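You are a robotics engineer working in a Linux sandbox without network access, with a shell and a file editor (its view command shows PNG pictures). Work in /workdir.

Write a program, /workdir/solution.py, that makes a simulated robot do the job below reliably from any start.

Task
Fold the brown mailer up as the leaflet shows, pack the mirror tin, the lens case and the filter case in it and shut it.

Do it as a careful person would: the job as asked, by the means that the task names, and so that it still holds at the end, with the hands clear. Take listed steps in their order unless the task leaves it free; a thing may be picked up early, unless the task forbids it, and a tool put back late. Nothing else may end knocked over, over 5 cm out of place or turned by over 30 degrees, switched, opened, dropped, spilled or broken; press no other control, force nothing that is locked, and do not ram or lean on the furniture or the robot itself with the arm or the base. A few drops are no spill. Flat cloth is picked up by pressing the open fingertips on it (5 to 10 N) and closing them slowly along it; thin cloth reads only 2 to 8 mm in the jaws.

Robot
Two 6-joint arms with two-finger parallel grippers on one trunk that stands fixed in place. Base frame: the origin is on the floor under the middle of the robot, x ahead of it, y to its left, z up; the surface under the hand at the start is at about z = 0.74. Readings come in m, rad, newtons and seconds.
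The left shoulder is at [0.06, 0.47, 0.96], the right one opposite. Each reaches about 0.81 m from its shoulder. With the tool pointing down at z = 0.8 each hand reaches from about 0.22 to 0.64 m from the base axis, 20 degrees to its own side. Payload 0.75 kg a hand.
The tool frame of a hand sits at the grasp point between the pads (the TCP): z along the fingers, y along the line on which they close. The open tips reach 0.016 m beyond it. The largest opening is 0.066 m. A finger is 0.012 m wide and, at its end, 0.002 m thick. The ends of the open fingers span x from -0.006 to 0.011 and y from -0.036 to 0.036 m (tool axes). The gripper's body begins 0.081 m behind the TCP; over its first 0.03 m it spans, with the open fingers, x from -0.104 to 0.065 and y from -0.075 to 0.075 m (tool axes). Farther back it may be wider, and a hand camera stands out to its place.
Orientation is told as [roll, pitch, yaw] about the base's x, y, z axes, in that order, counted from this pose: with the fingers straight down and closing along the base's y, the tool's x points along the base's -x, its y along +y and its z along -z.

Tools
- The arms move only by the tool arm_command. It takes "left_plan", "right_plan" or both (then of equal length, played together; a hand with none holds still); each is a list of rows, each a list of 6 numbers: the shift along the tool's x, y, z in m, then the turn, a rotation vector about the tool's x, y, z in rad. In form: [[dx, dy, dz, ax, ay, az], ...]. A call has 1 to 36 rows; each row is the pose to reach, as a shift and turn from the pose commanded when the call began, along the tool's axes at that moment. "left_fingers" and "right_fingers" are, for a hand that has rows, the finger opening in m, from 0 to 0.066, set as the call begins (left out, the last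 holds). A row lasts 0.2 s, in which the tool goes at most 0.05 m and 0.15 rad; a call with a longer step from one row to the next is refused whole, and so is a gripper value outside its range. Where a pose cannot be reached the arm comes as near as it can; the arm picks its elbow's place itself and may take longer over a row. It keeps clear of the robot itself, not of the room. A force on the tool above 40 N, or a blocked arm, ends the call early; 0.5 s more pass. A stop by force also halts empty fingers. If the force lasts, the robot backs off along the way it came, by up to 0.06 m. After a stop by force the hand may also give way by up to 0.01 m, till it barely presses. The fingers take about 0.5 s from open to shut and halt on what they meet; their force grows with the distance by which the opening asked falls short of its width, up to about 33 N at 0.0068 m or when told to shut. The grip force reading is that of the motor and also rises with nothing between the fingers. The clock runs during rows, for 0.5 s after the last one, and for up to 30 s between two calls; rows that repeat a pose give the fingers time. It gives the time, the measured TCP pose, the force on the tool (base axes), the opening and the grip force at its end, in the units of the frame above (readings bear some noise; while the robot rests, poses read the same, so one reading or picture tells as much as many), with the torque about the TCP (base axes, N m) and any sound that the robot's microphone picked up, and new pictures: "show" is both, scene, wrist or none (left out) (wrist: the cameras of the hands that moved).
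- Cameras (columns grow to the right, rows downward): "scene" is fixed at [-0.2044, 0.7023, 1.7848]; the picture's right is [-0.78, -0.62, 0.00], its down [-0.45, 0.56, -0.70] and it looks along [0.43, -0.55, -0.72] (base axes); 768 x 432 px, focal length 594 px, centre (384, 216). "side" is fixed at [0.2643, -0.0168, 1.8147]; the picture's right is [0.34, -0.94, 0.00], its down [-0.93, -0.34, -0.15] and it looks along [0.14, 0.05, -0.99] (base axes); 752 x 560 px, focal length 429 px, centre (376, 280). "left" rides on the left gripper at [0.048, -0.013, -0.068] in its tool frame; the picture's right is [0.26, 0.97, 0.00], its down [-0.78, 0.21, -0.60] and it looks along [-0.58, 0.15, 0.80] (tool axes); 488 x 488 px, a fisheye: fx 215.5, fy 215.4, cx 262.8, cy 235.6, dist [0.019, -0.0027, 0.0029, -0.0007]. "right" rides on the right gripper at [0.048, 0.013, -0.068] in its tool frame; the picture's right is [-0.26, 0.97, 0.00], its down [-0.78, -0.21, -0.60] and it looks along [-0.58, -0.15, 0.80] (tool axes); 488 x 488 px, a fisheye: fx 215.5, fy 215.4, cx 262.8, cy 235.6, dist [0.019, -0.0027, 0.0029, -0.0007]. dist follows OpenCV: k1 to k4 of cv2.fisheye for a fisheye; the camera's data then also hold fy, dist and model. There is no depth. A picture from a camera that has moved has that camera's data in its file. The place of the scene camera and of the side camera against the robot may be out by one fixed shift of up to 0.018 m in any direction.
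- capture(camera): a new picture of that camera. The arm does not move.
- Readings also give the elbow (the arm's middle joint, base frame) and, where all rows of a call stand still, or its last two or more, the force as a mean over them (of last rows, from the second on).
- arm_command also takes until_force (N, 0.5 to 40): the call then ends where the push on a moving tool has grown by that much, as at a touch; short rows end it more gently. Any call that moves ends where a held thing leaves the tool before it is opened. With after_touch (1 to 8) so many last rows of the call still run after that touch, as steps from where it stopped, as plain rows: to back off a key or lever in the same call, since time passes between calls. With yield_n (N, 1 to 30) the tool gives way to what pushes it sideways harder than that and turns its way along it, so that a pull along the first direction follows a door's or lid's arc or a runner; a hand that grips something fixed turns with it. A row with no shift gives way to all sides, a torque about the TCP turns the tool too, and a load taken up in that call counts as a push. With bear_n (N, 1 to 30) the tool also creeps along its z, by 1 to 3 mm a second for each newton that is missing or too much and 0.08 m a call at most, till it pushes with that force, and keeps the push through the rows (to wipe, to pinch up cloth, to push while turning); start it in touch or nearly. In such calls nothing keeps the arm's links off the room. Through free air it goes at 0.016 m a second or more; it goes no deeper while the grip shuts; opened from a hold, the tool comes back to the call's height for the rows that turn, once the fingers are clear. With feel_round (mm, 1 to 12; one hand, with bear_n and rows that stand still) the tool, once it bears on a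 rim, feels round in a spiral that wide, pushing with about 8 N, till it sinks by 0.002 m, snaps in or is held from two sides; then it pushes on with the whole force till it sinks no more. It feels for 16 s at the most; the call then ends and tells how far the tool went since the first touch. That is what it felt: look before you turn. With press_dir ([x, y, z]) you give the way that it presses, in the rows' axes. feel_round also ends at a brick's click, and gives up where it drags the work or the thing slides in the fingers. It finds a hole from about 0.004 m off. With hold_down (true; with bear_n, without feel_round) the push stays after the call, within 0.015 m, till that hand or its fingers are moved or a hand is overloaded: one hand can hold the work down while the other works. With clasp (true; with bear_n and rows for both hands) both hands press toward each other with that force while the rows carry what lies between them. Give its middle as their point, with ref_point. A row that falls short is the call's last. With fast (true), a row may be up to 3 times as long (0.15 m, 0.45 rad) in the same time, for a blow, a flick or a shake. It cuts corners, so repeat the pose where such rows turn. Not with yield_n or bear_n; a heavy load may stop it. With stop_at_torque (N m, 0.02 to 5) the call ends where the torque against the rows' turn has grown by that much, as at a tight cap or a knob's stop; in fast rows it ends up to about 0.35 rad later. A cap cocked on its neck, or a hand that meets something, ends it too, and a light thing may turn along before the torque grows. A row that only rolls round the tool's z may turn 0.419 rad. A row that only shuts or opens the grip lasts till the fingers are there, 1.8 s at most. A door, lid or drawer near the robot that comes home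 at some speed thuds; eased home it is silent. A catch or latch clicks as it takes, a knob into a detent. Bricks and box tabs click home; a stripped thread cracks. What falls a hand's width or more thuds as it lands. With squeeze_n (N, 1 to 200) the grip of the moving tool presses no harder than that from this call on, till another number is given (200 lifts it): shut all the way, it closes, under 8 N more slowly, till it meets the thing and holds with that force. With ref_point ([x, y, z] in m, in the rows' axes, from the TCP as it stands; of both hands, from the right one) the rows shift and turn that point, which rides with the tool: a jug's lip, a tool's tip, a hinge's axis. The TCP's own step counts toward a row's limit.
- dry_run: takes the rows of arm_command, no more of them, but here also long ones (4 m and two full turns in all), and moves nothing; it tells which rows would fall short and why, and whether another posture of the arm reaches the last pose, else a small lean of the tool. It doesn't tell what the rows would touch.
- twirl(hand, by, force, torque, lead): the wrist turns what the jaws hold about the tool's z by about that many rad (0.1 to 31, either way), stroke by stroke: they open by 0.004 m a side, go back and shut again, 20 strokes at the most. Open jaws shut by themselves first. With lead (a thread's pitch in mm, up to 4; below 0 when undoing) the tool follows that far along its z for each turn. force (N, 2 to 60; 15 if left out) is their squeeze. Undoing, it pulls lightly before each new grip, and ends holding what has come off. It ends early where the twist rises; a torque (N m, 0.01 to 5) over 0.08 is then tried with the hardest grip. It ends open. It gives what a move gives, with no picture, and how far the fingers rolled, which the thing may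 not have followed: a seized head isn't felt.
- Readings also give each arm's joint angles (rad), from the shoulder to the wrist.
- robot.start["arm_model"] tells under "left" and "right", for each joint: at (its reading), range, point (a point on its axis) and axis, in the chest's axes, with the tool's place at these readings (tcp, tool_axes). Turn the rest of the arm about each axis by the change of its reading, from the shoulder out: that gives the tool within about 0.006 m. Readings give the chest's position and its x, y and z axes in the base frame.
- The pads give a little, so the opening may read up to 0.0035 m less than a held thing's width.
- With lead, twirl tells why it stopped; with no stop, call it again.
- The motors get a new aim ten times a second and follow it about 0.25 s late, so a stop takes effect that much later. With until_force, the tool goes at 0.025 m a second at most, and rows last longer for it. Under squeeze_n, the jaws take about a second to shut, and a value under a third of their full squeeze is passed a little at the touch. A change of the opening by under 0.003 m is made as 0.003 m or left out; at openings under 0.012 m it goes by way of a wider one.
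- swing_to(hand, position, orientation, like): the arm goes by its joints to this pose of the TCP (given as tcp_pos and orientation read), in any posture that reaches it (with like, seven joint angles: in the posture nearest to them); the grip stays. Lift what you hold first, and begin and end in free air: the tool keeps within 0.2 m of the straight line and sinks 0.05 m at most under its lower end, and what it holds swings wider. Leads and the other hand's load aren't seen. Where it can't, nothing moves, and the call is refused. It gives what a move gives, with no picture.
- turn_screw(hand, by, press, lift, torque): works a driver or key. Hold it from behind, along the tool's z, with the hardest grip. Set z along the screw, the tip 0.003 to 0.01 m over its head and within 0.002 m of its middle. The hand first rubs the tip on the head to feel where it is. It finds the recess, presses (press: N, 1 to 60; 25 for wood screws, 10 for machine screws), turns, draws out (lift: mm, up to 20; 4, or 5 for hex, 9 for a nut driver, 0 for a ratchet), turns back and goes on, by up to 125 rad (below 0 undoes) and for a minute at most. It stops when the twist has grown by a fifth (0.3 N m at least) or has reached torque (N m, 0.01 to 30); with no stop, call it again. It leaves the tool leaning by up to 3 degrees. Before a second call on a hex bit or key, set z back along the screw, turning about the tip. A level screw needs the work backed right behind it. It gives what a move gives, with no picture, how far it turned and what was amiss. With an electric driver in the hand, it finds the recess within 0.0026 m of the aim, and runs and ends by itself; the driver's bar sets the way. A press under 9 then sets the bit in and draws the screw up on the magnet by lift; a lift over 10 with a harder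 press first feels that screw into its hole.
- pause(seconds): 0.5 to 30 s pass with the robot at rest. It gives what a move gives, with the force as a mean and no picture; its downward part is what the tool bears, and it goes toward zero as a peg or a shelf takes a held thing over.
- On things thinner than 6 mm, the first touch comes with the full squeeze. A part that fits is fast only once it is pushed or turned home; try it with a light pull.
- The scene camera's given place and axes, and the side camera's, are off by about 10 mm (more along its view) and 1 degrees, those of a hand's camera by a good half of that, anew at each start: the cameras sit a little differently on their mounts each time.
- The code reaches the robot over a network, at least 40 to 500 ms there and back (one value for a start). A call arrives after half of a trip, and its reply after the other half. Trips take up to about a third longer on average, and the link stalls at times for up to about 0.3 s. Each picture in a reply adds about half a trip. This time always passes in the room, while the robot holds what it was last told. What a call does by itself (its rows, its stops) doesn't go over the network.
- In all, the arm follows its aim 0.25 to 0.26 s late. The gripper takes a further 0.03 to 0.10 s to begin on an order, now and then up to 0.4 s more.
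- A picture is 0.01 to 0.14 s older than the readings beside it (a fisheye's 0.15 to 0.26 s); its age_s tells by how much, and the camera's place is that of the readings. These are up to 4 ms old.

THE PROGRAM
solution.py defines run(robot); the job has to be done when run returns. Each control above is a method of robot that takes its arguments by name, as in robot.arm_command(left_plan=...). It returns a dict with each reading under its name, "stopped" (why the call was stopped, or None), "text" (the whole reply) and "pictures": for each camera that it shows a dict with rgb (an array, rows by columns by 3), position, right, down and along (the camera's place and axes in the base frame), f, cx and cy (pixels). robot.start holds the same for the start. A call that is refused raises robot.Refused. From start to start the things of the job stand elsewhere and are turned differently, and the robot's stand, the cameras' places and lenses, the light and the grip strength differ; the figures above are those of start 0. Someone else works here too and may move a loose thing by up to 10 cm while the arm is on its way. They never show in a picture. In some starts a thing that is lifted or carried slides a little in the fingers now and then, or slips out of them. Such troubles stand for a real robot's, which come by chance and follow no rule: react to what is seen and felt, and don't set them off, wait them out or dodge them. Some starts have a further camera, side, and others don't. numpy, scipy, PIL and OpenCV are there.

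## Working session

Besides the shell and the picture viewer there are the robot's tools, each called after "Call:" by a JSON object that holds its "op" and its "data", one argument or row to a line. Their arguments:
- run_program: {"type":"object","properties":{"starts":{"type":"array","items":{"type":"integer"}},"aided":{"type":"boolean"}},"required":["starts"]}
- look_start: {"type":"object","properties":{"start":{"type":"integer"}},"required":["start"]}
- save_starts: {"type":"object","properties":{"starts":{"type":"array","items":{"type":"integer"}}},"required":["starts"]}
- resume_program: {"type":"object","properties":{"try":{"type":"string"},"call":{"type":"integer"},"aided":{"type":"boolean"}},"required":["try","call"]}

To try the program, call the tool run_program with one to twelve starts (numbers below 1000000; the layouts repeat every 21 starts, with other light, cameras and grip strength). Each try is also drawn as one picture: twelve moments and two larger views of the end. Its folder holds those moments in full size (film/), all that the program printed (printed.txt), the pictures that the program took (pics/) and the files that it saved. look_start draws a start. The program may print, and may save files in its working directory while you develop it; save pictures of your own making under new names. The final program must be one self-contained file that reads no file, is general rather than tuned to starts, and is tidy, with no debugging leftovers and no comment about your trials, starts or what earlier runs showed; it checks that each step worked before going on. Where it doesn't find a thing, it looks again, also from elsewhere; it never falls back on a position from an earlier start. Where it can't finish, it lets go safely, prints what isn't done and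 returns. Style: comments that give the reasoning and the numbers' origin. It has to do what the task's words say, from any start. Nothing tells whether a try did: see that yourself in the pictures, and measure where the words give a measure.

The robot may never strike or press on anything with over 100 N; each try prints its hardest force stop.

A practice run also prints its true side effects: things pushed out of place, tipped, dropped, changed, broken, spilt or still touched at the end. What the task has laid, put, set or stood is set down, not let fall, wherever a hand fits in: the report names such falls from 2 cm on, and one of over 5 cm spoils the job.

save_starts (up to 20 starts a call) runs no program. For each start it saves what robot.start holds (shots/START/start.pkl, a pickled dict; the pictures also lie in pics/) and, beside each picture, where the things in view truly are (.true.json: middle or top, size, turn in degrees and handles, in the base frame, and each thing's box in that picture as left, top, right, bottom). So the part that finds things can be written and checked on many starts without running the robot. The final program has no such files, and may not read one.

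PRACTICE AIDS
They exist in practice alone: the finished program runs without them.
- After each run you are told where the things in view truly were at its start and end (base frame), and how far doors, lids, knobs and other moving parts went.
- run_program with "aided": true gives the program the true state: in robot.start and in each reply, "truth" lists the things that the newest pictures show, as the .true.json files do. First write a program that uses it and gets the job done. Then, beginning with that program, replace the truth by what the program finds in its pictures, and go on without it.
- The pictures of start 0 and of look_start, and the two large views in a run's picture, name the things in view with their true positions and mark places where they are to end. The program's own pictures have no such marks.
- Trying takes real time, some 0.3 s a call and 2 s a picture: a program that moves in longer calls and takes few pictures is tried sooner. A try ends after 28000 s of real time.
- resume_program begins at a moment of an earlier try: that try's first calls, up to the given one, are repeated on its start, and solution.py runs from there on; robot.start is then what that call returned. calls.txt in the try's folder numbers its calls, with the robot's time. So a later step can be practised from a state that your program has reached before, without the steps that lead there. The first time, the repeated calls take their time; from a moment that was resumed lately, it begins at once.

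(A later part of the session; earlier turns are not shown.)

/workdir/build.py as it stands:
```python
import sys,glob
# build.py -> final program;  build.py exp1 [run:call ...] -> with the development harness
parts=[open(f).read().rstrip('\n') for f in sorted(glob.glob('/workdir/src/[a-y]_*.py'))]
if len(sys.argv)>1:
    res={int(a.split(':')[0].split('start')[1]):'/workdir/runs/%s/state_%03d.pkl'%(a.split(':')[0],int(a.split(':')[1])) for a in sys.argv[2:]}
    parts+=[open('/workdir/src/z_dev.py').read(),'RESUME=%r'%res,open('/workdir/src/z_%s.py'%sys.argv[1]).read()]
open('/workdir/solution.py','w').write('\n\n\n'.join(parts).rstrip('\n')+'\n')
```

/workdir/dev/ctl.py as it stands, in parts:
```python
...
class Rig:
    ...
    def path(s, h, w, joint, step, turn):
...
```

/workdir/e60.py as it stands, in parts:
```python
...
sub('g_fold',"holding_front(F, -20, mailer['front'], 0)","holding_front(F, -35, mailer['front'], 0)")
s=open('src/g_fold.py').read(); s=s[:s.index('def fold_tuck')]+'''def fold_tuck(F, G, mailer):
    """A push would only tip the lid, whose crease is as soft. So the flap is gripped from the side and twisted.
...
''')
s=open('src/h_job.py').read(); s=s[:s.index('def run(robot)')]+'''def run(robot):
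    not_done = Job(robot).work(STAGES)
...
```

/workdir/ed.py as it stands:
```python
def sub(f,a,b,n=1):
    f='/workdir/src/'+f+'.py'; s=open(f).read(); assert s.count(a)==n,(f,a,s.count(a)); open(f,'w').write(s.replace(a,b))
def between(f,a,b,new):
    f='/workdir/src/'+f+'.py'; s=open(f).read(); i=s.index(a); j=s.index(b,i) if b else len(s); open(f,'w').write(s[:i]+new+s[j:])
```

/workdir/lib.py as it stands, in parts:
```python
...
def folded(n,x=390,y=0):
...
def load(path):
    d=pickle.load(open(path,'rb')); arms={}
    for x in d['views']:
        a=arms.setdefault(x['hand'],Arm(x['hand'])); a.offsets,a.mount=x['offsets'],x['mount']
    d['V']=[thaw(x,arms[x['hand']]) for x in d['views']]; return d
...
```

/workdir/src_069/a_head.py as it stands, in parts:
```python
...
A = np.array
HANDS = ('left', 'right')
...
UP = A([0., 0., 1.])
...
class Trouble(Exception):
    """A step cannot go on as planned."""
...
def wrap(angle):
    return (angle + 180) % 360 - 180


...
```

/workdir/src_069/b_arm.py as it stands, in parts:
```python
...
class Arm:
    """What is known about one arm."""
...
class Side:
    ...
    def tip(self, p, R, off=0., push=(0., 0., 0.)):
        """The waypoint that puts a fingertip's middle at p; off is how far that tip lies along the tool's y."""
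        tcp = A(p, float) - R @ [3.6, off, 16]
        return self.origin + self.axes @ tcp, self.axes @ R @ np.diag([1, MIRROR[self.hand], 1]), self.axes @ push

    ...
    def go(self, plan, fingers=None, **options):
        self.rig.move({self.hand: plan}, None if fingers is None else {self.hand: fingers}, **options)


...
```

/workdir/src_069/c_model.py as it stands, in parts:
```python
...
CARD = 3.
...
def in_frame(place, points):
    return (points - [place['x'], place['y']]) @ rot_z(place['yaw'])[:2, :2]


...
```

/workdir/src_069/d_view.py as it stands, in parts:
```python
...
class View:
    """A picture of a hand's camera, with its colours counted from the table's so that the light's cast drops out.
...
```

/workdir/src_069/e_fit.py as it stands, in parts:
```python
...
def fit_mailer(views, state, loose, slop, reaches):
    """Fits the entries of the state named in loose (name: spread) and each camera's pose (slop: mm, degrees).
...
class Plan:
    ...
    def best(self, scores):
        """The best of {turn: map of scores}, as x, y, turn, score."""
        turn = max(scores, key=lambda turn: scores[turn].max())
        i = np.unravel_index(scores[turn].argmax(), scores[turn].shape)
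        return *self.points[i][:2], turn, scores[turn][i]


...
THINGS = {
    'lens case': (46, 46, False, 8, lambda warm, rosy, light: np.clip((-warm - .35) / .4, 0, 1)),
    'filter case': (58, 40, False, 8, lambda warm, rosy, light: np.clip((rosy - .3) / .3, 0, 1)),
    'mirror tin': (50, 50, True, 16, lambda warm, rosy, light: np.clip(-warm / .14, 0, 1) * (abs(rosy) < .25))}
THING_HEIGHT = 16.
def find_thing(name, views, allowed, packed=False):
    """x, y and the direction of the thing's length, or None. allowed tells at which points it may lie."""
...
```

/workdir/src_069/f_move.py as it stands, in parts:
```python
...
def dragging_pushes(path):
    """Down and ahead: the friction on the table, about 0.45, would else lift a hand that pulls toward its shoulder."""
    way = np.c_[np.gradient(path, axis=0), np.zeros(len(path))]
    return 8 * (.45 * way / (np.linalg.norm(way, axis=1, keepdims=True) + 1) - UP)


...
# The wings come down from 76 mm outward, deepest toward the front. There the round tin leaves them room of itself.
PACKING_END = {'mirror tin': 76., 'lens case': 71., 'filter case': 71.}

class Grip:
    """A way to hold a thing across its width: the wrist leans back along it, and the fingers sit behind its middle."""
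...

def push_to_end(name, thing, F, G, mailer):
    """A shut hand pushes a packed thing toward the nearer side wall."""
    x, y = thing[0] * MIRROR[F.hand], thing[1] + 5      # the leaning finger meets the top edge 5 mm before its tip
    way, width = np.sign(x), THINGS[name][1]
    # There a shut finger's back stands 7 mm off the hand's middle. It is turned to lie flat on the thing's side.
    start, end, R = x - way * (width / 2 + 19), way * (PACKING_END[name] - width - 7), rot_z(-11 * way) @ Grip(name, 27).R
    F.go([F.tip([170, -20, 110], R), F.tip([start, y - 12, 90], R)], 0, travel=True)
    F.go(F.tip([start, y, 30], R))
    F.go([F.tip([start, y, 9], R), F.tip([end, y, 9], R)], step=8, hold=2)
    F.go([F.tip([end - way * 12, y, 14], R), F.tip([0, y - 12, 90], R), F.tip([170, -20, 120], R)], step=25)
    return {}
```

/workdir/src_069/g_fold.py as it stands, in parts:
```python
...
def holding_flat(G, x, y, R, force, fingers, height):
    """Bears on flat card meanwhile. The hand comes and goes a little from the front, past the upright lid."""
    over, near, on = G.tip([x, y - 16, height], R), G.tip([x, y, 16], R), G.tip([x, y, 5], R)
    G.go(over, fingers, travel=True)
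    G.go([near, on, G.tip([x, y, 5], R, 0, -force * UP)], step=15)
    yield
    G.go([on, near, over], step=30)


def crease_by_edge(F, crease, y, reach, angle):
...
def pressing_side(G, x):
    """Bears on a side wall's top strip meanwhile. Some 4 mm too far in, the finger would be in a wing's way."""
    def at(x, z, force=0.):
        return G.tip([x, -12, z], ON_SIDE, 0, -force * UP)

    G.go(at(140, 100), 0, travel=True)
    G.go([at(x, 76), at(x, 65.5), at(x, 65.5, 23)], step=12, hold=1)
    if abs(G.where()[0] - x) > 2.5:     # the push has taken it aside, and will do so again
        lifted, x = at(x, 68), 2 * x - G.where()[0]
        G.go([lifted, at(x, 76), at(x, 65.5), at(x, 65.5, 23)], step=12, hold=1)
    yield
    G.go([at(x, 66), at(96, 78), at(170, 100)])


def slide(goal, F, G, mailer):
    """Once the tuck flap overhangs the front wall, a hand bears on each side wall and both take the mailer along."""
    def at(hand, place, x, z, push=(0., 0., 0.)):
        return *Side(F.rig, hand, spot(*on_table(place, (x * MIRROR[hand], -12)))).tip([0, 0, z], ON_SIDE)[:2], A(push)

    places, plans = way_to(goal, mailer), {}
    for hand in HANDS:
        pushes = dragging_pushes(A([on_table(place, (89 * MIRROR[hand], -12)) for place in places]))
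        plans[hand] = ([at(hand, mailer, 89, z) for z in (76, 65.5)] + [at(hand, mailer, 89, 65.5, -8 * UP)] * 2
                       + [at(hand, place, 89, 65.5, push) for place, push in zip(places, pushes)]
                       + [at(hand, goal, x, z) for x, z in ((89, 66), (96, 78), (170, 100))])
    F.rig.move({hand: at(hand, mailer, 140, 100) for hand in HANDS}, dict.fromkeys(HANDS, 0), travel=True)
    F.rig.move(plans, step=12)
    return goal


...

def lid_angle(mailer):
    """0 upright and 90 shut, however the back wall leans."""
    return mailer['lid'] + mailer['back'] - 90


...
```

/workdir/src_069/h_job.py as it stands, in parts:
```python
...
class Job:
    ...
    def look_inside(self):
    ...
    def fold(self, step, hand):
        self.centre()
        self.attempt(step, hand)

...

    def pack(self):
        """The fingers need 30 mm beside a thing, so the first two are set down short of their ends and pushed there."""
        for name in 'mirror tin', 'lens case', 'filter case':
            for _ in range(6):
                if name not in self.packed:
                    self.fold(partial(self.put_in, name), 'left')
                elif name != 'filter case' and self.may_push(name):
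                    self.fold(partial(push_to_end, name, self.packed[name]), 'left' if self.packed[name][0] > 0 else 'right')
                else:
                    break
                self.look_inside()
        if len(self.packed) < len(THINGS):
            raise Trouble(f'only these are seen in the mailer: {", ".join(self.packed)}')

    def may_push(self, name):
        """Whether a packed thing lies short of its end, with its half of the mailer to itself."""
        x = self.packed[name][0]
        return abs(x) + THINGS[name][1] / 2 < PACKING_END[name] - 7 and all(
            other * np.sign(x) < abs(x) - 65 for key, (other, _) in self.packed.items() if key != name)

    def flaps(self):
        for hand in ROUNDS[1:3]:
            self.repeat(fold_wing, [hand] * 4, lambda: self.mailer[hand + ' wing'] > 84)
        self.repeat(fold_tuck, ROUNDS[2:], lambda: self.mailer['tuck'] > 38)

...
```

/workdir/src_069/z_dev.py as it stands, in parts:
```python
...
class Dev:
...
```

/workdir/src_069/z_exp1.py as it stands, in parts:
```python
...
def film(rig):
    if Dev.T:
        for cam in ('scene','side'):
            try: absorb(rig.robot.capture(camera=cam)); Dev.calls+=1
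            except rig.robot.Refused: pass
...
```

```bash
cd /workdir; cat > x19.py <<'E'
# where the things lie in each look inside of a run, from its own pictures
from lib import *
def view_of(path):
    d=json.load(open(path+'.json')); d['rgb']=np.array(Image.open(path+'.png').convert('RGB')); h=path.split('_')[-1]
    return View(Arm(h),{'pictures':{h:d},h+'_joint angles':[.7,.07,0,1.5,0,1.5,.7],h+'_grip_width':.066})
for run in sys.argv[1:]:
    print('==',run)
    for f in sorted(glob.glob(f'runs/{run}/pics/*.json')):
        d=json.load(open(f)); p=A(d['position'])*1e3
        if not(int(os.path.basename(f)[:3])>300 and abs(p[1])<50 and 930<p[2]<975 and d['along'][2]<-.75): continue
        v=view_of(f[:-5]); best=None
        for dx,dy in product((-12,0,12),(-12,0,12)):
            m=folded(4,p[0]-28+dx,p[1]-13*(1 if 'left' in f else -1)+dy); m['lid']=-8
            r=fit_mailer([v],m,dict(x=20,y=20,yaw=5,lid=6),(8,4),(30,20,12,6,3,3))
            if best is None or r[2]>best[2]: best=r
        m,(v.pose,),share=best
        found={n:find_thing(n,[v],lambda p:np.all(abs(in_frame(m,p))<[68,34],-1),packed=True) for n in THINGS}
        print(os.path.basename(f),'%.2f'%share,{n[:4]:in_frame(m,t[:2]).round().tolist()+[round(wrap(t[2]-m['yaw'])%90)] for n,t in found.items() if t is not None})
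E
time python3 x19.py 070_start47 070_start50 070_start42 070_start41
```

```text
== 070_start47
373_left.json 0.98 {'mirr': [-27.0, 16.0, 1]}
380_left.json 0.98 {'mirr': [-49.0, 16.0, 1]}
396_left.json 0.99 {'lens': [22.0, 15.0, 1], 'mirr': [-48.0, 18.0, 1]}
404_left.json 0.98 {'lens': [44.0, 15.0, 1], 'mirr': [-48.0, 15.0, 1]}
419_left.json 0.99 {'lens': [56.0, 15.0, 1], 'filt': [-2.0, -4.0, 1], 'mirr': [-52.0, 16.0, 1]}
== 070_start50
405_right.json 0.98 {'mirr': [-25.0, 12.0, 0]}
412_right.json 1.00 {'mirr': [-47.0, 11.0, 0]}
428_right.json 0.99 {'lens': [26.0, 13.0, 0], 'mirr': [-46.0, 11.0, 0]}
436_right.json 0.99 {'lens': [45.0, 14.0, 0], 'mirr': [-47.0, 12.0, 0]}
451_right.json 0.99 {'lens': [49.0, 14.0, 0], 'filt': [1.0, -2.0, 0], 'mirr': [-47.0, 12.0, 0]}
== 070_start42
378_left.json 0.96 {'mirr': [-22.0, 15.0, 1]}
409_left.json 0.99 {'lens': [47.0, 19.0, 1], 'mirr': [-44.0, 15.0, 1]}
425_left.json 0.97 {'lens': [57.0, 21.0, 1], 'filt': [3.0, -5.0, 1], 'mirr': [-47.0, 14.0, 1]}
== 070_start41
400_left.json 0.97 {'mirr': [-23.0, 9.0, 1]}
408_left.json 0.97 {'mirr': [-47.0, 9.0, 1]}
424_left.json 0.97 {'lens': [24.0, 14.0, 1], 'mirr': [-46.0, 11.0, 1]}
431_left.json 0.98 {'lens': [43.0, 14.0, 1], 'mirr': [-45.0, 9.0, 1]}
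447_left.json 0.97 {'lens': [44.0, 14.0, 1], 'filt': [0.0, -2.0, 1], 'mirr': [-46.0, 11.0, 1]}
real	1m10.744s
user	1m8.052s
sys	0m1.043s
```

```bash
cd /workdir; cat ed.py; python3 - <<'E'
from ed import *
s=open('src/f_move.py').read()
s=s[:s.index('def push_to_end')].rstrip('\n')+'\n'
s=s.replace("PACKING_END = {'mirror tin': 76.,","PACKING_END = {'mirror tin': 74.,")
open('src/f_move.py','w').write(s)
sub('src/g_fold.py','''def lid_angle(mailer):''','''def draw_to_end(name, thing, F, G, mailer):
    """Shut fingertips press on a packed thing and drag it to its end of the mailer, 4 mm from the back wall."""
    def at(p, z, push=(0., 0., 0.)):
        return F.tip([*p, CARD + THING_HEIGHT + z], Grip(name, 27).R, 0, push)

    length, width = THINGS[name][:2]
    path = np.linspace([abs(thing[0]), thing[1]], [PACKING_END[name] - width / 2, 46 - length / 2], 4)
    aside = at([170, -20], 95)
    with pressing_side(G, 89):
        F.go([aside, at(path[0] - [0, 12], 70)], 0, travel=True)
        F.go([at(path[0], 13), at(path[0], 2), at(path[0], 2, -8 * UP)], step=12, hold=1)
        F.go([at(p, 2, push) for p, push in zip(path, dragging_pushes(path))], step=5, hold=2)
        F.go([at(path[-1], 2), at(path[-1], 13), at(path[-1] - [0, 12], 70), aside], step=25)
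    return {}


def lid_angle(mailer):''')
between('src/h_job.py','    def pack(self):','    def flaps(self):','''    def pack(self):
        """The fingers need 30 mm beside a thing, so the first two are set down short of their ends and drawn there."""
        for name in 'mirror tin', 'lens case', 'filter case':
            for _ in range(5):
                if name not in self.packed:
                    self.fold(partial(self.put_in, name), 'left')
                    self.look_inside()
            for other in list(self.packed) * 3:
                if other in self.packed and self.misplaced(other):
                    thing = self.packed[other]
                    self.fold(partial(draw_to_end, other, thing), 'right' if thing[0] > 0 else 'left')
                    self.look_inside()
        if len(self.packed) < len(THINGS):
            raise Trouble(f'only these are seen in the mailer: {", ".join(self.packed)}')

    def misplaced(self, name):
        """Whether a packed thing lies in a wing's way, or short of its end with its half of the mailer to itself."""
        x = self.packed[name][0]
        beyond = abs(x) + THINGS[name][1] / 2 - PACKING_END[name]
        alone = all(other * np.sign(x) < abs(x) - 65 for key, (other, _) in self.packed.items() if key != name)
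        return beyond > 3.5 or (beyond < -6 and alone and name != 'filter case')

''')
E
grep -n "def flaps" -B3 src/h_job.py; grep -n "inside" -B1 runs/069_start23/log.txt | cut -c1-120; ls runs/069_start23/state_4*; grep -n "inside" -B1 runs/069_start32/log.txt | cut -c1-120
```

```text
def sub(f,a,b,n=1):
    f='/workdir/src/'+f+'.py'; s=open(f).read(); assert s.count(a)==n,(f,a,s.count(a)); open(f,'w').write(s.replace(a,b))
def between(f,a,b,new):
    f='/workdir/src/'+f+'.py'; s=open(f).read(); i=s.index(a); j=s.index(b,i) if b else len(s); open(f,'w').write(s[:i]+new+s[j:])
381-        return abs(x) + THINGS[name][1] / 2 < PACKING_END[name] - 7 and all(
382-            other * np.sign(x) < abs(x) - 65 for key, (other, _) in self.packed.items() if key != name)
383-
384:    def flaps(self):
38-391 880s put_in l 386 3 -88 f89 b89 l-8 lfe89 lbe89 lo90 lt94 li85 rfe89 rbe89 ro90 rt86 ri93 | 3 -2 -1 lt-4 li+5
39:  inside {'mirr': [-25.0, 12.0]} [('mirr', -26.0, 13.0, 11.0, -153)]
40-400 905s push_to_end r 386 3 -88 f89 b89 l-8 lfe89 lbe89 lo90 lt94 li85 rfe89 rbe89 ro90 rt86 ri93 | 3 -3 -1 lt-4 li+
41:  inside {'mirr': [-46.0, 12.0]} [('mirr', -45.0, 13.0, 11.0, -154)]
--
43-417 945s put_in l 386 3 -88 f89 b89 l-8 lfe89 lbe89 lo90 lt94 li85 rfe89 rbe89 ro90 rt86 ri93 | 3 -3 -1 lt-4 li+5
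44:  inside {'lens': [24.0, 16.0], 'mirr': [-44.0, 13.0]} [('lens', 25.0, 14.0, 11.0, -91), ('mirr', -45.0, 13.0, 11.0, 
45-426 972s push_to_end l 385 3 -88 f89 b89 l-8 lfe89 lbe89 lo90 lt94 li85 rfe89 rbe89 ro90 rt86 ri93 | 3 -2 -1 lt-4 li+
46:  inside {'lens': [47.0, 16.0], 'mirr': [-45.0, 13.0]} [('lens', 46.0, 14.0, 11.0, -90), ('mirr', -47.0, 14.0, 11.0, 
--
48-443 1012s put_in l 385 4 -88 f89 b89 l-8 lfe89 lbe89 lo90 lt94 li85 rfe89 rbe89 ro90 rt86 ri93 | 4 -3 -1 lt-4 li+5
49:  inside {'lens': [49.0, 16.0], 'filt': [1.0, 1.0], 'mirr': [-47.0, 13.0]} [('lens', 50.0, 14.0, 11.0, -90), ('filt',
runs/069_start23/state_400.pkl
runs/069_start23/state_402.pkl
runs/069_start23/state_417.pkl
runs/069_start23/state_419.pkl
runs/069_start23/state_426.pkl
runs/069_start23/state_428.pkl
runs/069_start23/state_443.pkl
runs/069_start23/state_445.pkl
runs/069_start23/state_463.pkl
runs/069_start23/state_481.pkl
runs/069_start23/state_494.pkl
39-388 876s put_in l 391 -6 -89 f89 b89 l-9 lfe89 lbe90 lo90 lt94 li86 rfe89 rbe89 ro90 rt92 ri87 | 4 4 0 li+4
40:  inside {'mirr': [-23.0, 15.0]} [('mirr', -24.0, 14.0, 11.0, -111)]
41-397 900s push_to_end r 390 -6 -89 f89 b89 l-9 lfe89 lbe89 lo90 lt94 li86 rfe89 rbe89 ro90 rt92 ri87 | 5 4 0 li+4
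42:  inside {'mirr': [-47.0, 16.0]} [('mirr', -47.0, 16.0, 11.0, -112)]
--
44-416 943s put_in l 390 -6 -89 f89 b89 l-9 lfe89 lbe89 lo90 lt94 li86 rfe89 rbe89 ro90 rt92 ri87 | 5 4 0 li+4
45:  inside {'lens': [21.0, 18.0], 'mirr': [-47.0, 16.0]} [('lens', 21.0, 17.0, 11.0, 90), ('mirr', -47.0, 16.0, 11.0, -
46-425 970s push_to_end l 390 -6 -89 f89 b89 l-9 lfe89 lbe89 lo90 lt94 li86 rfe89 rbe89 ro90 rt92 ri87 | 5 4 0 li+4
47:  inside {'lens': [46.0, 18.0], 'mirr': [-55.0, 16.0]} [('lens', 45.0, 17.0, 11.0, 91), ('mirr', -55.0, 15.0, 11.0, -
--
49-442 1012s put_in l 390 -6 -89 f89 b89 l-9 lfe89 lbe89 lo90 lt94 li86 rfe89 rbe89 ro90 rt92 ri87 | 5 4 0 li+4
50:  inside {'lens': [45.0, 18.0], 'filt': [-3.0, 1.0], 'mirr': [-53.0, 16.0]} [('lens', 45.0, 17.0, 11.0, 91), ('filt',Traceback (most recent call last):
  File "<stdin>", line 6, in <module>
  File "/workdir/ed.py", line 2, in sub
    f='/workdir/src/'+f+'.py'; s=open(f).read(); assert s.count(a)==n,(f,a,s.count(a)); open(f,'w').write(s.replace(a,b))
                                 ~~~~^^^
FileNotFoundError: [Errno 2] No such file or directory: '/workdir/src/src/g_fold.py.py'
```

```bash
cd /workdir; python3 - <<'E'
from ed import *
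sub('g_fold','''def lid_angle(mailer):''','''def draw_to_end(name, thing, F, G, mailer):
    """Shut fingertips press on a packed thing and drag it to its end of the mailer, 4 mm from the back wall."""
    def at(p, z, push=(0., 0., 0.)):
        return F.tip([*p, CARD + THING_HEIGHT + z], Grip(name, 27).R, 0, push)

    length, width = THINGS[name][:2]
    path = np.linspace([abs(thing[0]), thing[1]], [PACKING_END[name] - width / 2, 46 - length / 2], 4)
    aside = at([170, -20], 95)
    with pressing_side(G, 89):
        F.go([aside, at(path[0] - [0, 12], 70)], 0, travel=True)
        F.go([at(path[0], 13), at(path[0], 2), at(path[0], 2, -8 * UP)], step=12, hold=1)
        F.go([at(p, 2, push) for p, push in zip(path, dragging_pushes(path))], step=5, hold=2)
        F.go([at(path[-1], 2), at(path[-1], 13), at(path[-1] - [0, 12], 70), aside], step=25)
    return {}


def lid_angle(mailer):''')
between('h_job','    def pack(self):','    def flaps(self):','''    def pack(self):
        """The fingers need 30 mm beside a thing, so the first two are set down short of their ends and drawn there."""
        for name in 'mirror tin', 'lens case', 'filter case':
            for _ in range(5):
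                if name not in self.packed:
                    self.fold(partial(self.put_in, name), 'left')
                    self.look_inside()
            for other in list(self.packed) * 3:
                if other in self.packed and self.misplaced(other):
                    thing = self.packed[other]
                    self.fold(partial(draw_to_end, other, thing), 'right' if thing[0] > 0 else 'left')
                    self.look_inside()
        if len(self.packed) < len(THINGS):
            raise Trouble(f'only these are seen in the mailer: {", ".join(self.packed)}')

    def misplaced(self, name):
        """Whether a packed thing lies in a wing's way, or short of its end with its half of the mailer to itself."""
        x = self.packed[name][0]
        beyond = abs(x) + THINGS[name][1] / 2 - PACKING_END[name]
        alone = all(other * np.sign(x) < abs(x) - 65 for key, (other, _) in self.packed.items() if key != name)
        return beyond > 3.5 or (beyond < -6 and alone and name != 'filter case')

''')
sub('z_exp1',"    if Dev.T:\n        for cam","    if False:\n        for cam")
E
tail -8 src/f_move.py; python3 build.py exp1; rm -rf runs/0[0-5]?_start*/pics; du -sh runs
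```

```text
    def set_down(self, side):
        """On the table, at the frame's origin. Empty fingers may be over the thing, so they do not come down."""
        side.go(self.pose(side, 0, 0, LOW), travel=True)
        if side.rig.opening(side.hand) > 10:
            side.go(self.pose(side, 0, 0, 0), step=12, hold=1)
            side.go(self.pose(side, 0, 0, 0), OPEN, hold=2)
        side.go(self.pose(side, 0, 0, 100), OPEN, step=35)
7.8G	runs
```

Call:
{"op": "run_program", "data": {
  "starts": [47,42],
  "aided": true
}}

```text
start 47: the program ran to its end; ended at 1253 s after 473 calls; force stops 1, the hardest at 40 N; side effects: none; picture: runs/071_start47/film.png
truly, at the start (base frame, m): brown mailer middle [0.396, 0.126, 0.741], turned -126.0 degrees; mirror tin middle [0.315, 0.36, 0.748], turned -167.0 degrees; brown mailer inside top [0.399, 0.124, 0.743], turned -126.0 degrees; lens case middle [0.395, 0.385, 0.748], turned 46.0 degrees; filter case middle [0.401, -0.162, 0.748], turned 40.0 degrees; brown mailer right outer wall middle [0.324, 0.027, 0.741], turned to -0.0 degrees (shut 90.0, open 0.0); brown mailer right back ear middle [0.394, -0.011, 0.741], turned to 0.0 degrees (shut 90.0, open 0.0); brown mailer right wall top middle [0.305, 0.001, 0.741], turned to -0.0 degrees (shut 90.0, open 0.0); brown mailer right inner wall middle [0.286, -0.024, 0.741], turned to 0.0 degrees (shut 90.0, open 0.0); brown mailer right front ear middle [0.266, 0.082, 0.741], turned to -0.0 degrees (shut 90.0, open 0.0); brown mailer right lid wing middle [0.464, -0.051, 0.741], turned to 0.0 degrees (shut 90.0, open 0.0); brown mailer back wall middle [0.461, 0.079, 0.741], turned to -0.0 degrees (shut 90.0, open 0.0); brown mailer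 lid middle [0.525, 0.033, 0.741], turned to -0.0 degrees (shut 90.0, open 0.0); brown mailer front wall middle [0.331, 0.173, 0.741], turned to 0.0 degrees (shut 90.0, open 0.0); brown mailer tuck flap middle [0.586, -0.012, 0.741], turned to -0.0 degrees (shut 90.0, open 0.0); brown mailer left front ear middle [0.398, 0.264, 0.741], turned to -0.0 degrees (shut 90.0, open 0.0)
truly, at the end (base frame, m): brown mailer middle [0.393, -0.009, 0.741], turned -91.0 degrees; mirror tin middle [0.414, 0.043, 0.751], turned 43.0 degrees; brown mailer inside top [0.397, -0.01, 0.743], turned -91.0 degrees; lens case middle [0.415, -0.061, 0.751], turned -91.0 degrees; filter case middle [0.391, -0.01, 0.751], turned 179.0 degrees; brown mailer right wall top middle [0.392, -0.1, 0.799], turned to 94.9 degrees (shut 90.0, open 0.0); brown mailer left wall top middle [0.395, 0.081, 0.799], turned to 92.4 degrees (shut 90.0, open 0.0); brown mailer right outer wall middle [0.392, -0.103, 0.771], turned to 89.5 degrees (shut 90.0, open 0.0); brown mailer right lid wing middle [0.393, -0.09, 0.776], turned to 93.7 degrees (shut 90.0, open 0.0); brown mailer right inner wall middle [0.392, -0.096, 0.771], turned to 84.4 degrees (shut 90.0, open 0.0); brown mailer right back ear middle [0.42, -0.1, 0.769], turned to 89.5 degrees (shut 90.0, open 0.0); brown mailer left outer wall middle [0.395, 0.084, 0.771], turned to 89.5 degrees (shut 90.0, open 0.0); brown mailer right front ear middle [0.363, -0.099, 0.769], turned to 89.4 degrees (shut 90.0, open 0.0); brown mailer left lid wing middle [0.396, 0.071, 0.776], turned to 94.0 degrees (shut 90.0, open 0.0); brown mailer left inner wall middle [0.395, 0.077, 0.771], turned to 86.9 degrees (shut 90.0, open 0.0); brown mailer left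 back ear middle [0.423, 0.08, 0.769], turned to 89.5 degrees (shut 90.0, open 0.0)
truly, parts that move: brown mailer right outer wall turns from 90 (shut) to 0 (open) degrees: -0 at the start, -0 to 90.5 on the way, 89.5 at the end; brown mailer right back ear turns from 90 (shut) to 0 (open) degrees: 0 at the start, -1 to 172 on the way, 89.5 at the end; brown mailer right wall top turns from 90 (shut) to 0 (open) degrees: -0 at the start, -0.1 to 99 on the way, 94.9 at the end; brown mailer right inner wall turns from 90 (shut) to 0 (open) degrees: 0 at the start, 0 to 109.3 on the way, 84.4 at the end; brown mailer right front ear turns from 90 (shut) to 0 (open) degrees: -0 at the start, -49.5 to 172 on the way, 89.4 at the end; brown mailer right lid wing turns from 90 (shut) to 0 (open) degrees: 0 at the start, -18.8 to 172 on the way, 93.7 at the end; brown mailer back wall turns from 90 (shut) to 0 (open) degrees: -0 at the start, -0 to 91.3 on the way, 91.2 at the end; brown mailer lid turns from 90 (shut) to 0 (open) degrees: -0 at the start, -24.2 to 91.5 on the way, 91.5 at the end
A step was broken off: a hand met too much force.
left [] 1252.5

start 42: the program ran to its end; ended at 1181 s after 466 calls; force stops 0; side effects: none; picture: runs/071_start42/film.png
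truly, at the start (base frame, m): brown mailer middle [0.479, -0.033, 0.741], turned 115.0 degrees; mirror tin middle [0.416, 0.387, 0.748], turned -90.0 degrees; brown mailer inside top [0.475, -0.035, 0.743], turned 115.0 degrees; lens case middle [0.579, 0.35, 0.748], turned -40.0 degrees; filter case middle [0.321, -0.344, 0.748], turned 132.0 degrees; brown mailer lid middle [0.334, -0.1, 0.741], turned to -0.0 degrees (shut 90.0, open 0.0); brown mailer left lid wing middle [0.376, -0.193, 0.741], turned to 0.0 degrees (shut 90.0, open 0.0); brown mailer tuck flap middle [0.265, -0.131, 0.741], turned to -0.0 degrees (shut 90.0, open 0.0); brown mailer back wall middle [0.405, -0.067, 0.741], turned to -0.0 degrees (shut 90.0, open 0.0); brown mailer right inner wall middle [0.401, 0.136, 0.741], turned to -0.0 degrees (shut 90.0, open 0.0); brown mailer left back ear middle [0.454, -0.168, 0.741], turned to 0.0 degrees (shut 90.0, open 0.0); brown mailer right lid wing middle [0.291, -0.006, 0.741], turned to 0.0 degrees (shut 90.0, open 0.0); brown mailer right wall top middle [0.414, 0.108, 0.741], turned to -0.0 degrees (shut 90.0, open 0.0); brown mailer right outer wall middle [0.428, 0.078, 0.741], turned to -0.0 degrees (shut 90.0, open 0.0); brown mailer right back ear middle [0.36, 0.036, 0.741], turned to 0.0 degrees (shut 90.0, open 0.0); brown mailer right front ear middle [0.504, 0.102, 0.741], turned to -0.0 degrees (shut 90.0, open 0.0)
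truly, at the end (base frame, m): brown mailer middle [0.393, 0.022, 0.741], turned -97.0 degrees; mirror tin middle [0.419, 0.07, 0.751], turned 99.0 degrees; brown mailer inside top [0.397, 0.021, 0.743], turned -97.0 degrees; lens case middle [0.409, -0.03, 0.751], turned 173.0 degrees; filter case middle [0.392, 0.021, 0.751], turned -7.0 degrees; brown mailer left wall top middle [0.403, 0.111, 0.799], turned to 93.0 degrees (shut 90.0, open 0.0); brown mailer right wall top middle [0.382, -0.068, 0.8], turned to 86.4 degrees (shut 90.0, open 0.0); brown mailer left outer wall middle [0.404, 0.114, 0.771], turned to 89.5 degrees (shut 90.0, open 0.0); brown mailer left front ear middle [0.374, 0.114, 0.769], turned to 89.4 degrees (shut 90.0, open 0.0); brown mailer left lid wing middle [0.403, 0.101, 0.776], turned to 94.1 degrees (shut 90.0, open 0.0); brown mailer left inner wall middle [0.403, 0.107, 0.771], turned to 86.2 degrees (shut 90.0, open 0.0); brown mailer right outer wall middle [0.382, -0.071, 0.771], turned to 89.5 degrees (shut 90.0, open 0.0); brown mailer right back ear middle [0.411, -0.071, 0.769], turned to 89.5 degrees (shut 90.0, open 0.0); brown mailer right inner wall middle [0.383, -0.064, 0.772], turned to 92.8 degrees (shut 90.0, open 0.0); brown mailer right lid wing middle [0.385, -0.058, 0.776], turned to 94.3 degrees (shut 90.0, open 0.0); brown mailer left back ear middle [0.432, 0.108, 0.769], turned to 89.5 degrees (shut 90.0, open 0.0)
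truly, parts that move: brown mailer lid turns from 90 (shut) to 0 (open) degrees: -0 at the start, -21.6 to 91.5 on the way, 91.5 at the end; brown mailer left lid wing turns from 90 (shut) to 0 (open) degrees: 0 at the start, 0 to 172 on the way, 94.1 at the end; brown mailer tuck flap turns from 90 (shut) to 0 (open) degrees: -0 at the start, -0 to 117.7 on the way, 88 at the end; brown mailer back wall turns from 90 (shut) to 0 (open) degrees: -0 at the start, -0 to 91.3 on the way, 91.2 at the end; brown mailer right inner wall turns from 90 (shut) to 0 (open) degrees: -0 at the start, -0 to 109.1 on the way, 92.8 at the end; brown mailer left back ear turns from 90 (shut) to 0 (open) degrees: 0 at the start, -12.1 to 172 on the way, 89.5 at the end; brown mailer right lid wing turns from 90 (shut) to 0 (open) degrees: 0 at the start, -20.7 to 172 on the way, 94.3 at the end; brown mailer right wall top turns from 90 (shut) to 0 (open) degrees: -0 at the start, -0.1 to 99.2 on the way, 86.4 at the end
left [] 1181.0
```

```bash
cd /workdir; for s in 47 42; do grep -E "inside|STOP|TROUBLE|draw_to|put_in" runs/071_start$s/log.txt | cut -c1-200 | sed -E 's/ (f[0-9]+ b.*)\|/ |/'; done; cat tr.py
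```

```text
  STOP 94 crease_front:1048 stopped in row 4 (right hand): the held thing left the tool; the commanded pose is now the measured one
  STOP 112 fold_front:1080 stopped in row 3 (left hand): the force on the tool passed its limit at 40 N (the readings are from after the stop); the commanded
  TROUBLE 112 a hand met too much force ['fold_front', 'go', 'move']
349 932s put_in l 398 -1 -90 | 4 -3 0 lt-4 li+5
  inside {'mirr': [-26.0, 16.0]} [('mirr', -26.0, 15.0, 11.0, 134)]
359 965s draw_to_end l 398 -1 -89 | 4 -3 -1 lt-4 li+5 rt-5 ri+6
  inside {'mirr': [-50.0, 20.0]} [('mirr', -51.0, 21.0, 11.0, 134)]
374 1008s put_in l 398 -1 -89 | 4 -3 -1 lt-4 li+5 rt-5 ri+6
  inside {'lens': [22.0, 14.0], 'mirr': [-52.0, 20.0]} [('lens', 22.0, 14.0, 11.0, 0), ('mirr', -51.0, 21.0, 11.0, 134)]
384 1038s draw_to_end r 398 -3 -89 | 5 -2 -1 li+4 rt-5 ri+5
  inside {'lens': [51.0, 24.0], 'mirr': [-51.0, 20.0]} [('lens', 50.0, 23.0, 11.0, -1), ('mirr', -52.0, 21.0, 11.0, 134)]
399 1082s put_in l 398 -3 -89 | 4 -2 -1 li+4 rt-5 ri+5
  inside {'lens': [51.0, 24.0], 'filt': [1.0, -2.0], 'mirr': [-51.0, 20.0]} [('lens', 50.0, 23.0, 11.0, -1), ('filt', 1.0, -2.0, 11.0, -91), ('mirr', -52.0, 21.0, 11.0, 134)]
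341 872s put_in l 386 13 -92 | 2 -9 -1 lt-5 li+5
  inside {'mirr': [-25.0, 18.0]} [('mirr', -24.0, 18.0, 11.0, -166)]
351 901s draw_to_end l 387 13 -92 | 1 -9 -1 li+5
  inside {'mirr': [-49.0, 21.0]} [('mirr', -50.0, 20.0, 11.0, -166)]
367 946s put_in l 387 13 -92 | 1 -9 -1 li+5
  inside {'lens': [25.0, 20.0], 'mirr': [-49.0, 21.0]} [('lens', 24.0, 20.0, 11.0, -91), ('mirr', -50.0, 20.0, 11.0, -166)]
377 978s draw_to_end r 385 21 -93 | 2 -10 -0 lt-5 li+6
  inside {'lens': [50.0, 22.0], 'mirr': [-50.0, 19.0]} [('lens', 49.0, 24.0, 11.0, -90), ('mirr', -50.0, 21.0, 11.0, -165)]
392 1020s put_in l 385 21 -93 | 2 -10 -0 lt-5 li+5
  inside {'lens': [50.0, 23.0], 'filt': [2.0, -2.0], 'mirr': [-50.0, 20.0]} [('lens', 49.0, 24.0, 11.0, -90), ('filt', 2.0, 0.0, 11.0, 90), ('mirr', -50.0, 21.0, 11.0, -165)]
exec(open('lib.py').read())
run,a,b=sys.argv[1],int(sys.argv[2]),int(sys.argv[3]); L=pickle.load(open(f'runs/{run}/trace.pkl','rb')); keys=sys.argv[4].split(',') if len(sys.argv)>4 else None
for e in L:
    if a<=e['n']<=b:
        t=e['truth']; out='%d %s '%(e['n'],e['where'])
        for h in HANDS:
            d=e[h]
            if d['moved'] and d['goal'] is not None:
                S=Side(None,h,t or spot(390,0)); p,R=forward(h,d['q']+d['off'])
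                out+='%s lag%s F%s w%.0f q5:%.0f '%(h[0],(S.axes.T@(p-d['goal'][0])).round().astype(int).tolist(),(S.axes.T@d['F']).round().astype(int).tolist(),d['w'],np.degrees(d['q'][4]))
        if t: out+='| %.0f %.0f %.0f '%(t['x'],t['y'],t['yaw'])+' '.join('%s%.0f'%(SHORT[n],t[n]) for n in HINGES if (SHORT[n] in keys if keys else abs(t[n])>1.5))
        print(out.replace(', ',','),e['stopped'] or '',*e['heard'])
```

```bash
cd /workdir; python3 tr.py 071_start42 368 377 l; python3 tr.py 071_start47 375 384 l;  python3 tr.py 071_start47 108 113 f
```

```text
368 look_inside:1588 l lag[1,0,0] F[6,-5,-1] w66 q5:83 | 387 13 -92 l-4 
369 look_inside:1589 l lag[-2,1,0] F[-3,3,-1] w66 q5:56 | 387 13 -92 l-4 
370 pressing_side:1307 l lag[0,0,1] F[-1,0,1] w0 q5:62 | 387 13 -92 l-4 
371 pressing_side:1308 l lag[-2,-1,1] F[-1,-2,22] w0 q5:59 | 387 13 -92 l-4 
372 draw_to_end:1348 r lag[0,0,2] F[4,-3,0] w0 q5:55 | 386 13 -92 l-4 
373 draw_to_end:1349 r lag[-1,3,-1] F[1,-2,9] w0 q5:47 | 386 13 -92 l-4 
374 draw_to_end:1350 r lag[3,2,0] F[-8,3,4] w0 q5:44 | 386 13 -92 l-4 
375 draw_to_end:1351 r lag[-2,1,-2] F[-4,3,-2] w0 q5:41 | 386 14 -92 l-4 
376 pressing_side:1313 l lag[-2,1,-2] F[-1,3,-5] w0 q5:65 | 385 21 -93 l-4 
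377 look:1566 l lag[1,1,0] F[0,2,-3] w66 q5:45 r lag[1,0,0] F[-1,0,2] w66 q5:43 | 385 21 -93 l-4 
375 look_inside:1588 r lag[1,-2,0] F[7,-5,0] w66 q5:85 | 398 -1 -89 l-6 
376 look_inside:1589 r lag[0,0,-3] F[-4,3,0] w66 q5:57 | 398 -1 -89 l-6 
377 pressing_side:1307 l lag[0,0,2] F[-1,1,2] w0 q5:61 | 398 -1 -89 l-6 
378 pressing_side:1308 l lag[0,0,-1] F[4,-1,20] w0 q5:58 | 398 -2 -89 l-6 
379 draw_to_end:1348 r lag[1,0,1] F[4,-3,0] w0 q5:54 | 398 -2 -89 l-6 
380 draw_to_end:1349 r lag[0,2,0] F[5,-4,11] w0 q5:47 | 398 -2 -89 l-6 
381 draw_to_end:1350 r lag[3,1,0] F[-7,3,3] w0 q5:44 | 398 -2 -89 l-6 
382 draw_to_end:1351 r lag[-1,0,0] F[-3,2,-2] w0 q5:40 | 398 -2 -89 l-6 
383 pressing_side:1313 l lag[0,-1,-2] F[-2,5,-4] w0 q5:64 | 398 -3 -89 l-6 
384 look:1566 l lag[-1,1,1] F[0,2,-2] w66 q5:47 r lag[1,0,0] F[-1,0,2] w66 q5:47 | 398 -3 -89 l-6 
108 holding_flat:955 l lag[-1,-2,-2] F[0,-1,-3] w0 q5:38 | 385 3 -89 f45 
109 look:1566 l lag[0,0,-1] F[-3,4,-2] w66 q5:46 r lag[-1,-1,1] F[-2,5,-2] w66 q5:45 | 385 3 -89 f45 
110 holding_flat:952 l lag[0,0,1] F[0,2,2] w66 q5:39 | 385 3 -89 f45 
111 holding_flat:953 l lag[-1,0,1] F[10,-10,34] w66 q5:34 | 385 2 -88 f45 
112 fold_front:1080 r lag[188,71,49] F[-1,5,-2] w24 q5:45 | 385 2 -88 f45 stopped in row 3 (left hand): the force on the tool passed its limit at 40 N (the readings are from after the stop); the commanded pose is now the measured one
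113 let_go:304 r lag[2,1,1] F[-2,4,-2] w66 q5:45 | 385 2 -88 f45 
```

```bash
cd /workdir; cat > x20.py <<'E'
from lib import *
from collections import defaultdict
S=defaultdict(list)
for run in sorted(glob.glob('runs/069_*')+glob.glob('runs/071_*')+glob.glob('runs/060_*')):
    try: L=pickle.load(open(run+'/trace.pkl','rb'))
    except Exception: continue
    for i,e in enumerate(L[:-1]):
        for h in HANDS:
            d=e[h]
            if d['moved'] and np.linalg.norm(d['push'])>14 and not L[i+1][h]['moved']:
                j=i+1; m=[]
                while j<len(L) and not L[j][h]['moved']: m.append(np.linalg.norm(L[j][h]['F'])); j+=1
                S[L[i+1]['where'].split(':')[0]+' %.0f'%np.linalg.norm(d['push'])].append((np.linalg.norm(d['F']),max(m),any(x['stopped'] and 'force' in x['stopped'] for x in L[i+1:j])))
for k,v in sorted(S.items()):
    v=A(v); print(k,len(v),'first',np.percentile(v[:,0],[0,50,90,100]).round(),'max',np.percentile(v[:,1],[0,50,90,100]).round(),'stops',v[v[:,2]>0,0].round())
E
python3 x20.py
```

```text
crease_by_edge 16 45 first [ 5. 12. 17. 23.] max [ 6. 12. 20. 23.] stops []
crease_by_edge 18 23 first [20. 23. 26. 27.] max [21. 26. 28. 29.] stops []
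draw_to_end 23 4 first [20. 21. 22. 22.] max [22. 23. 26. 26.] stops []
fold_back 24 23 first [22. 28. 32. 36.] max [ 7. 31. 34. 37.] stops [36.]
fold_front 27 24 first [25. 31. 33. 37.] max [ 6. 35. 38. 39.] stops [37. 37.]
fold_tuck 23 37 first [ 2. 21. 23. 24.] max [ 2. 23. 25. 26.] stops []
lean_lid 18 22 first [19. 23. 25. 26.] max [23. 26. 28. 29.] stops []
let_go 23 36 first [ 2.  5. 19. 22.] max [ 3.  4. 20. 23.] stops []
lift_back 16 22 first [16. 22. 25. 27.] max [20. 25. 27. 28.] stops []
lift_front 22 22 first [22. 26. 28. 30.] max [23. 28. 30. 31.] stops []
lift_side 16 44 first [ 6. 12. 16. 24.] max [ 6. 12. 18. 25.] stops []
seat_side 23 44 first [18. 22. 24. 28.] max [18. 22. 23. 28.] stops []
shut_lid 23 61 first [ 5. 21. 23. 26.] max [ 5. 23. 25. 27.] stops [5.]
swing_flap 18 144 first [ 8. 22. 25. 30.] max [ 8. 24. 27. 31.] stops []
```

```bash
cd /workdir; python3 - <<'E'
from ed import *
sub('g_fold','''    G.go([near, on, G.tip([x, y, 5], R, 0, -force * UP)], step=15)
''','''    G.go([near, on, G.tip([x, y, 5], R, 0, -force * UP)], step=15)
    excess = np.linalg.norm(G.rig.last[G.hand + '_wrist_force']) - 32
    if excess > 1:      # the other hand's work adds some 5 N to the reading, and at 40 N the robot stops
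        G.go(G.tip([x, y, 5], R, 0, (excess - force) * UP))
''')
sub('g_fold','G.go([at(x, 66), at(96, 78), at(170, 100)])','G.go([at(x, 70), at(96, 78), at(170, 100)])')
sub('g_fold','((89, 66), (96, 78), (170, 100))','((89, 70), (96, 78), (170, 100))')
E
python3 build.py exp1; python3 -c "import solution"
```

```text
(no output)
```

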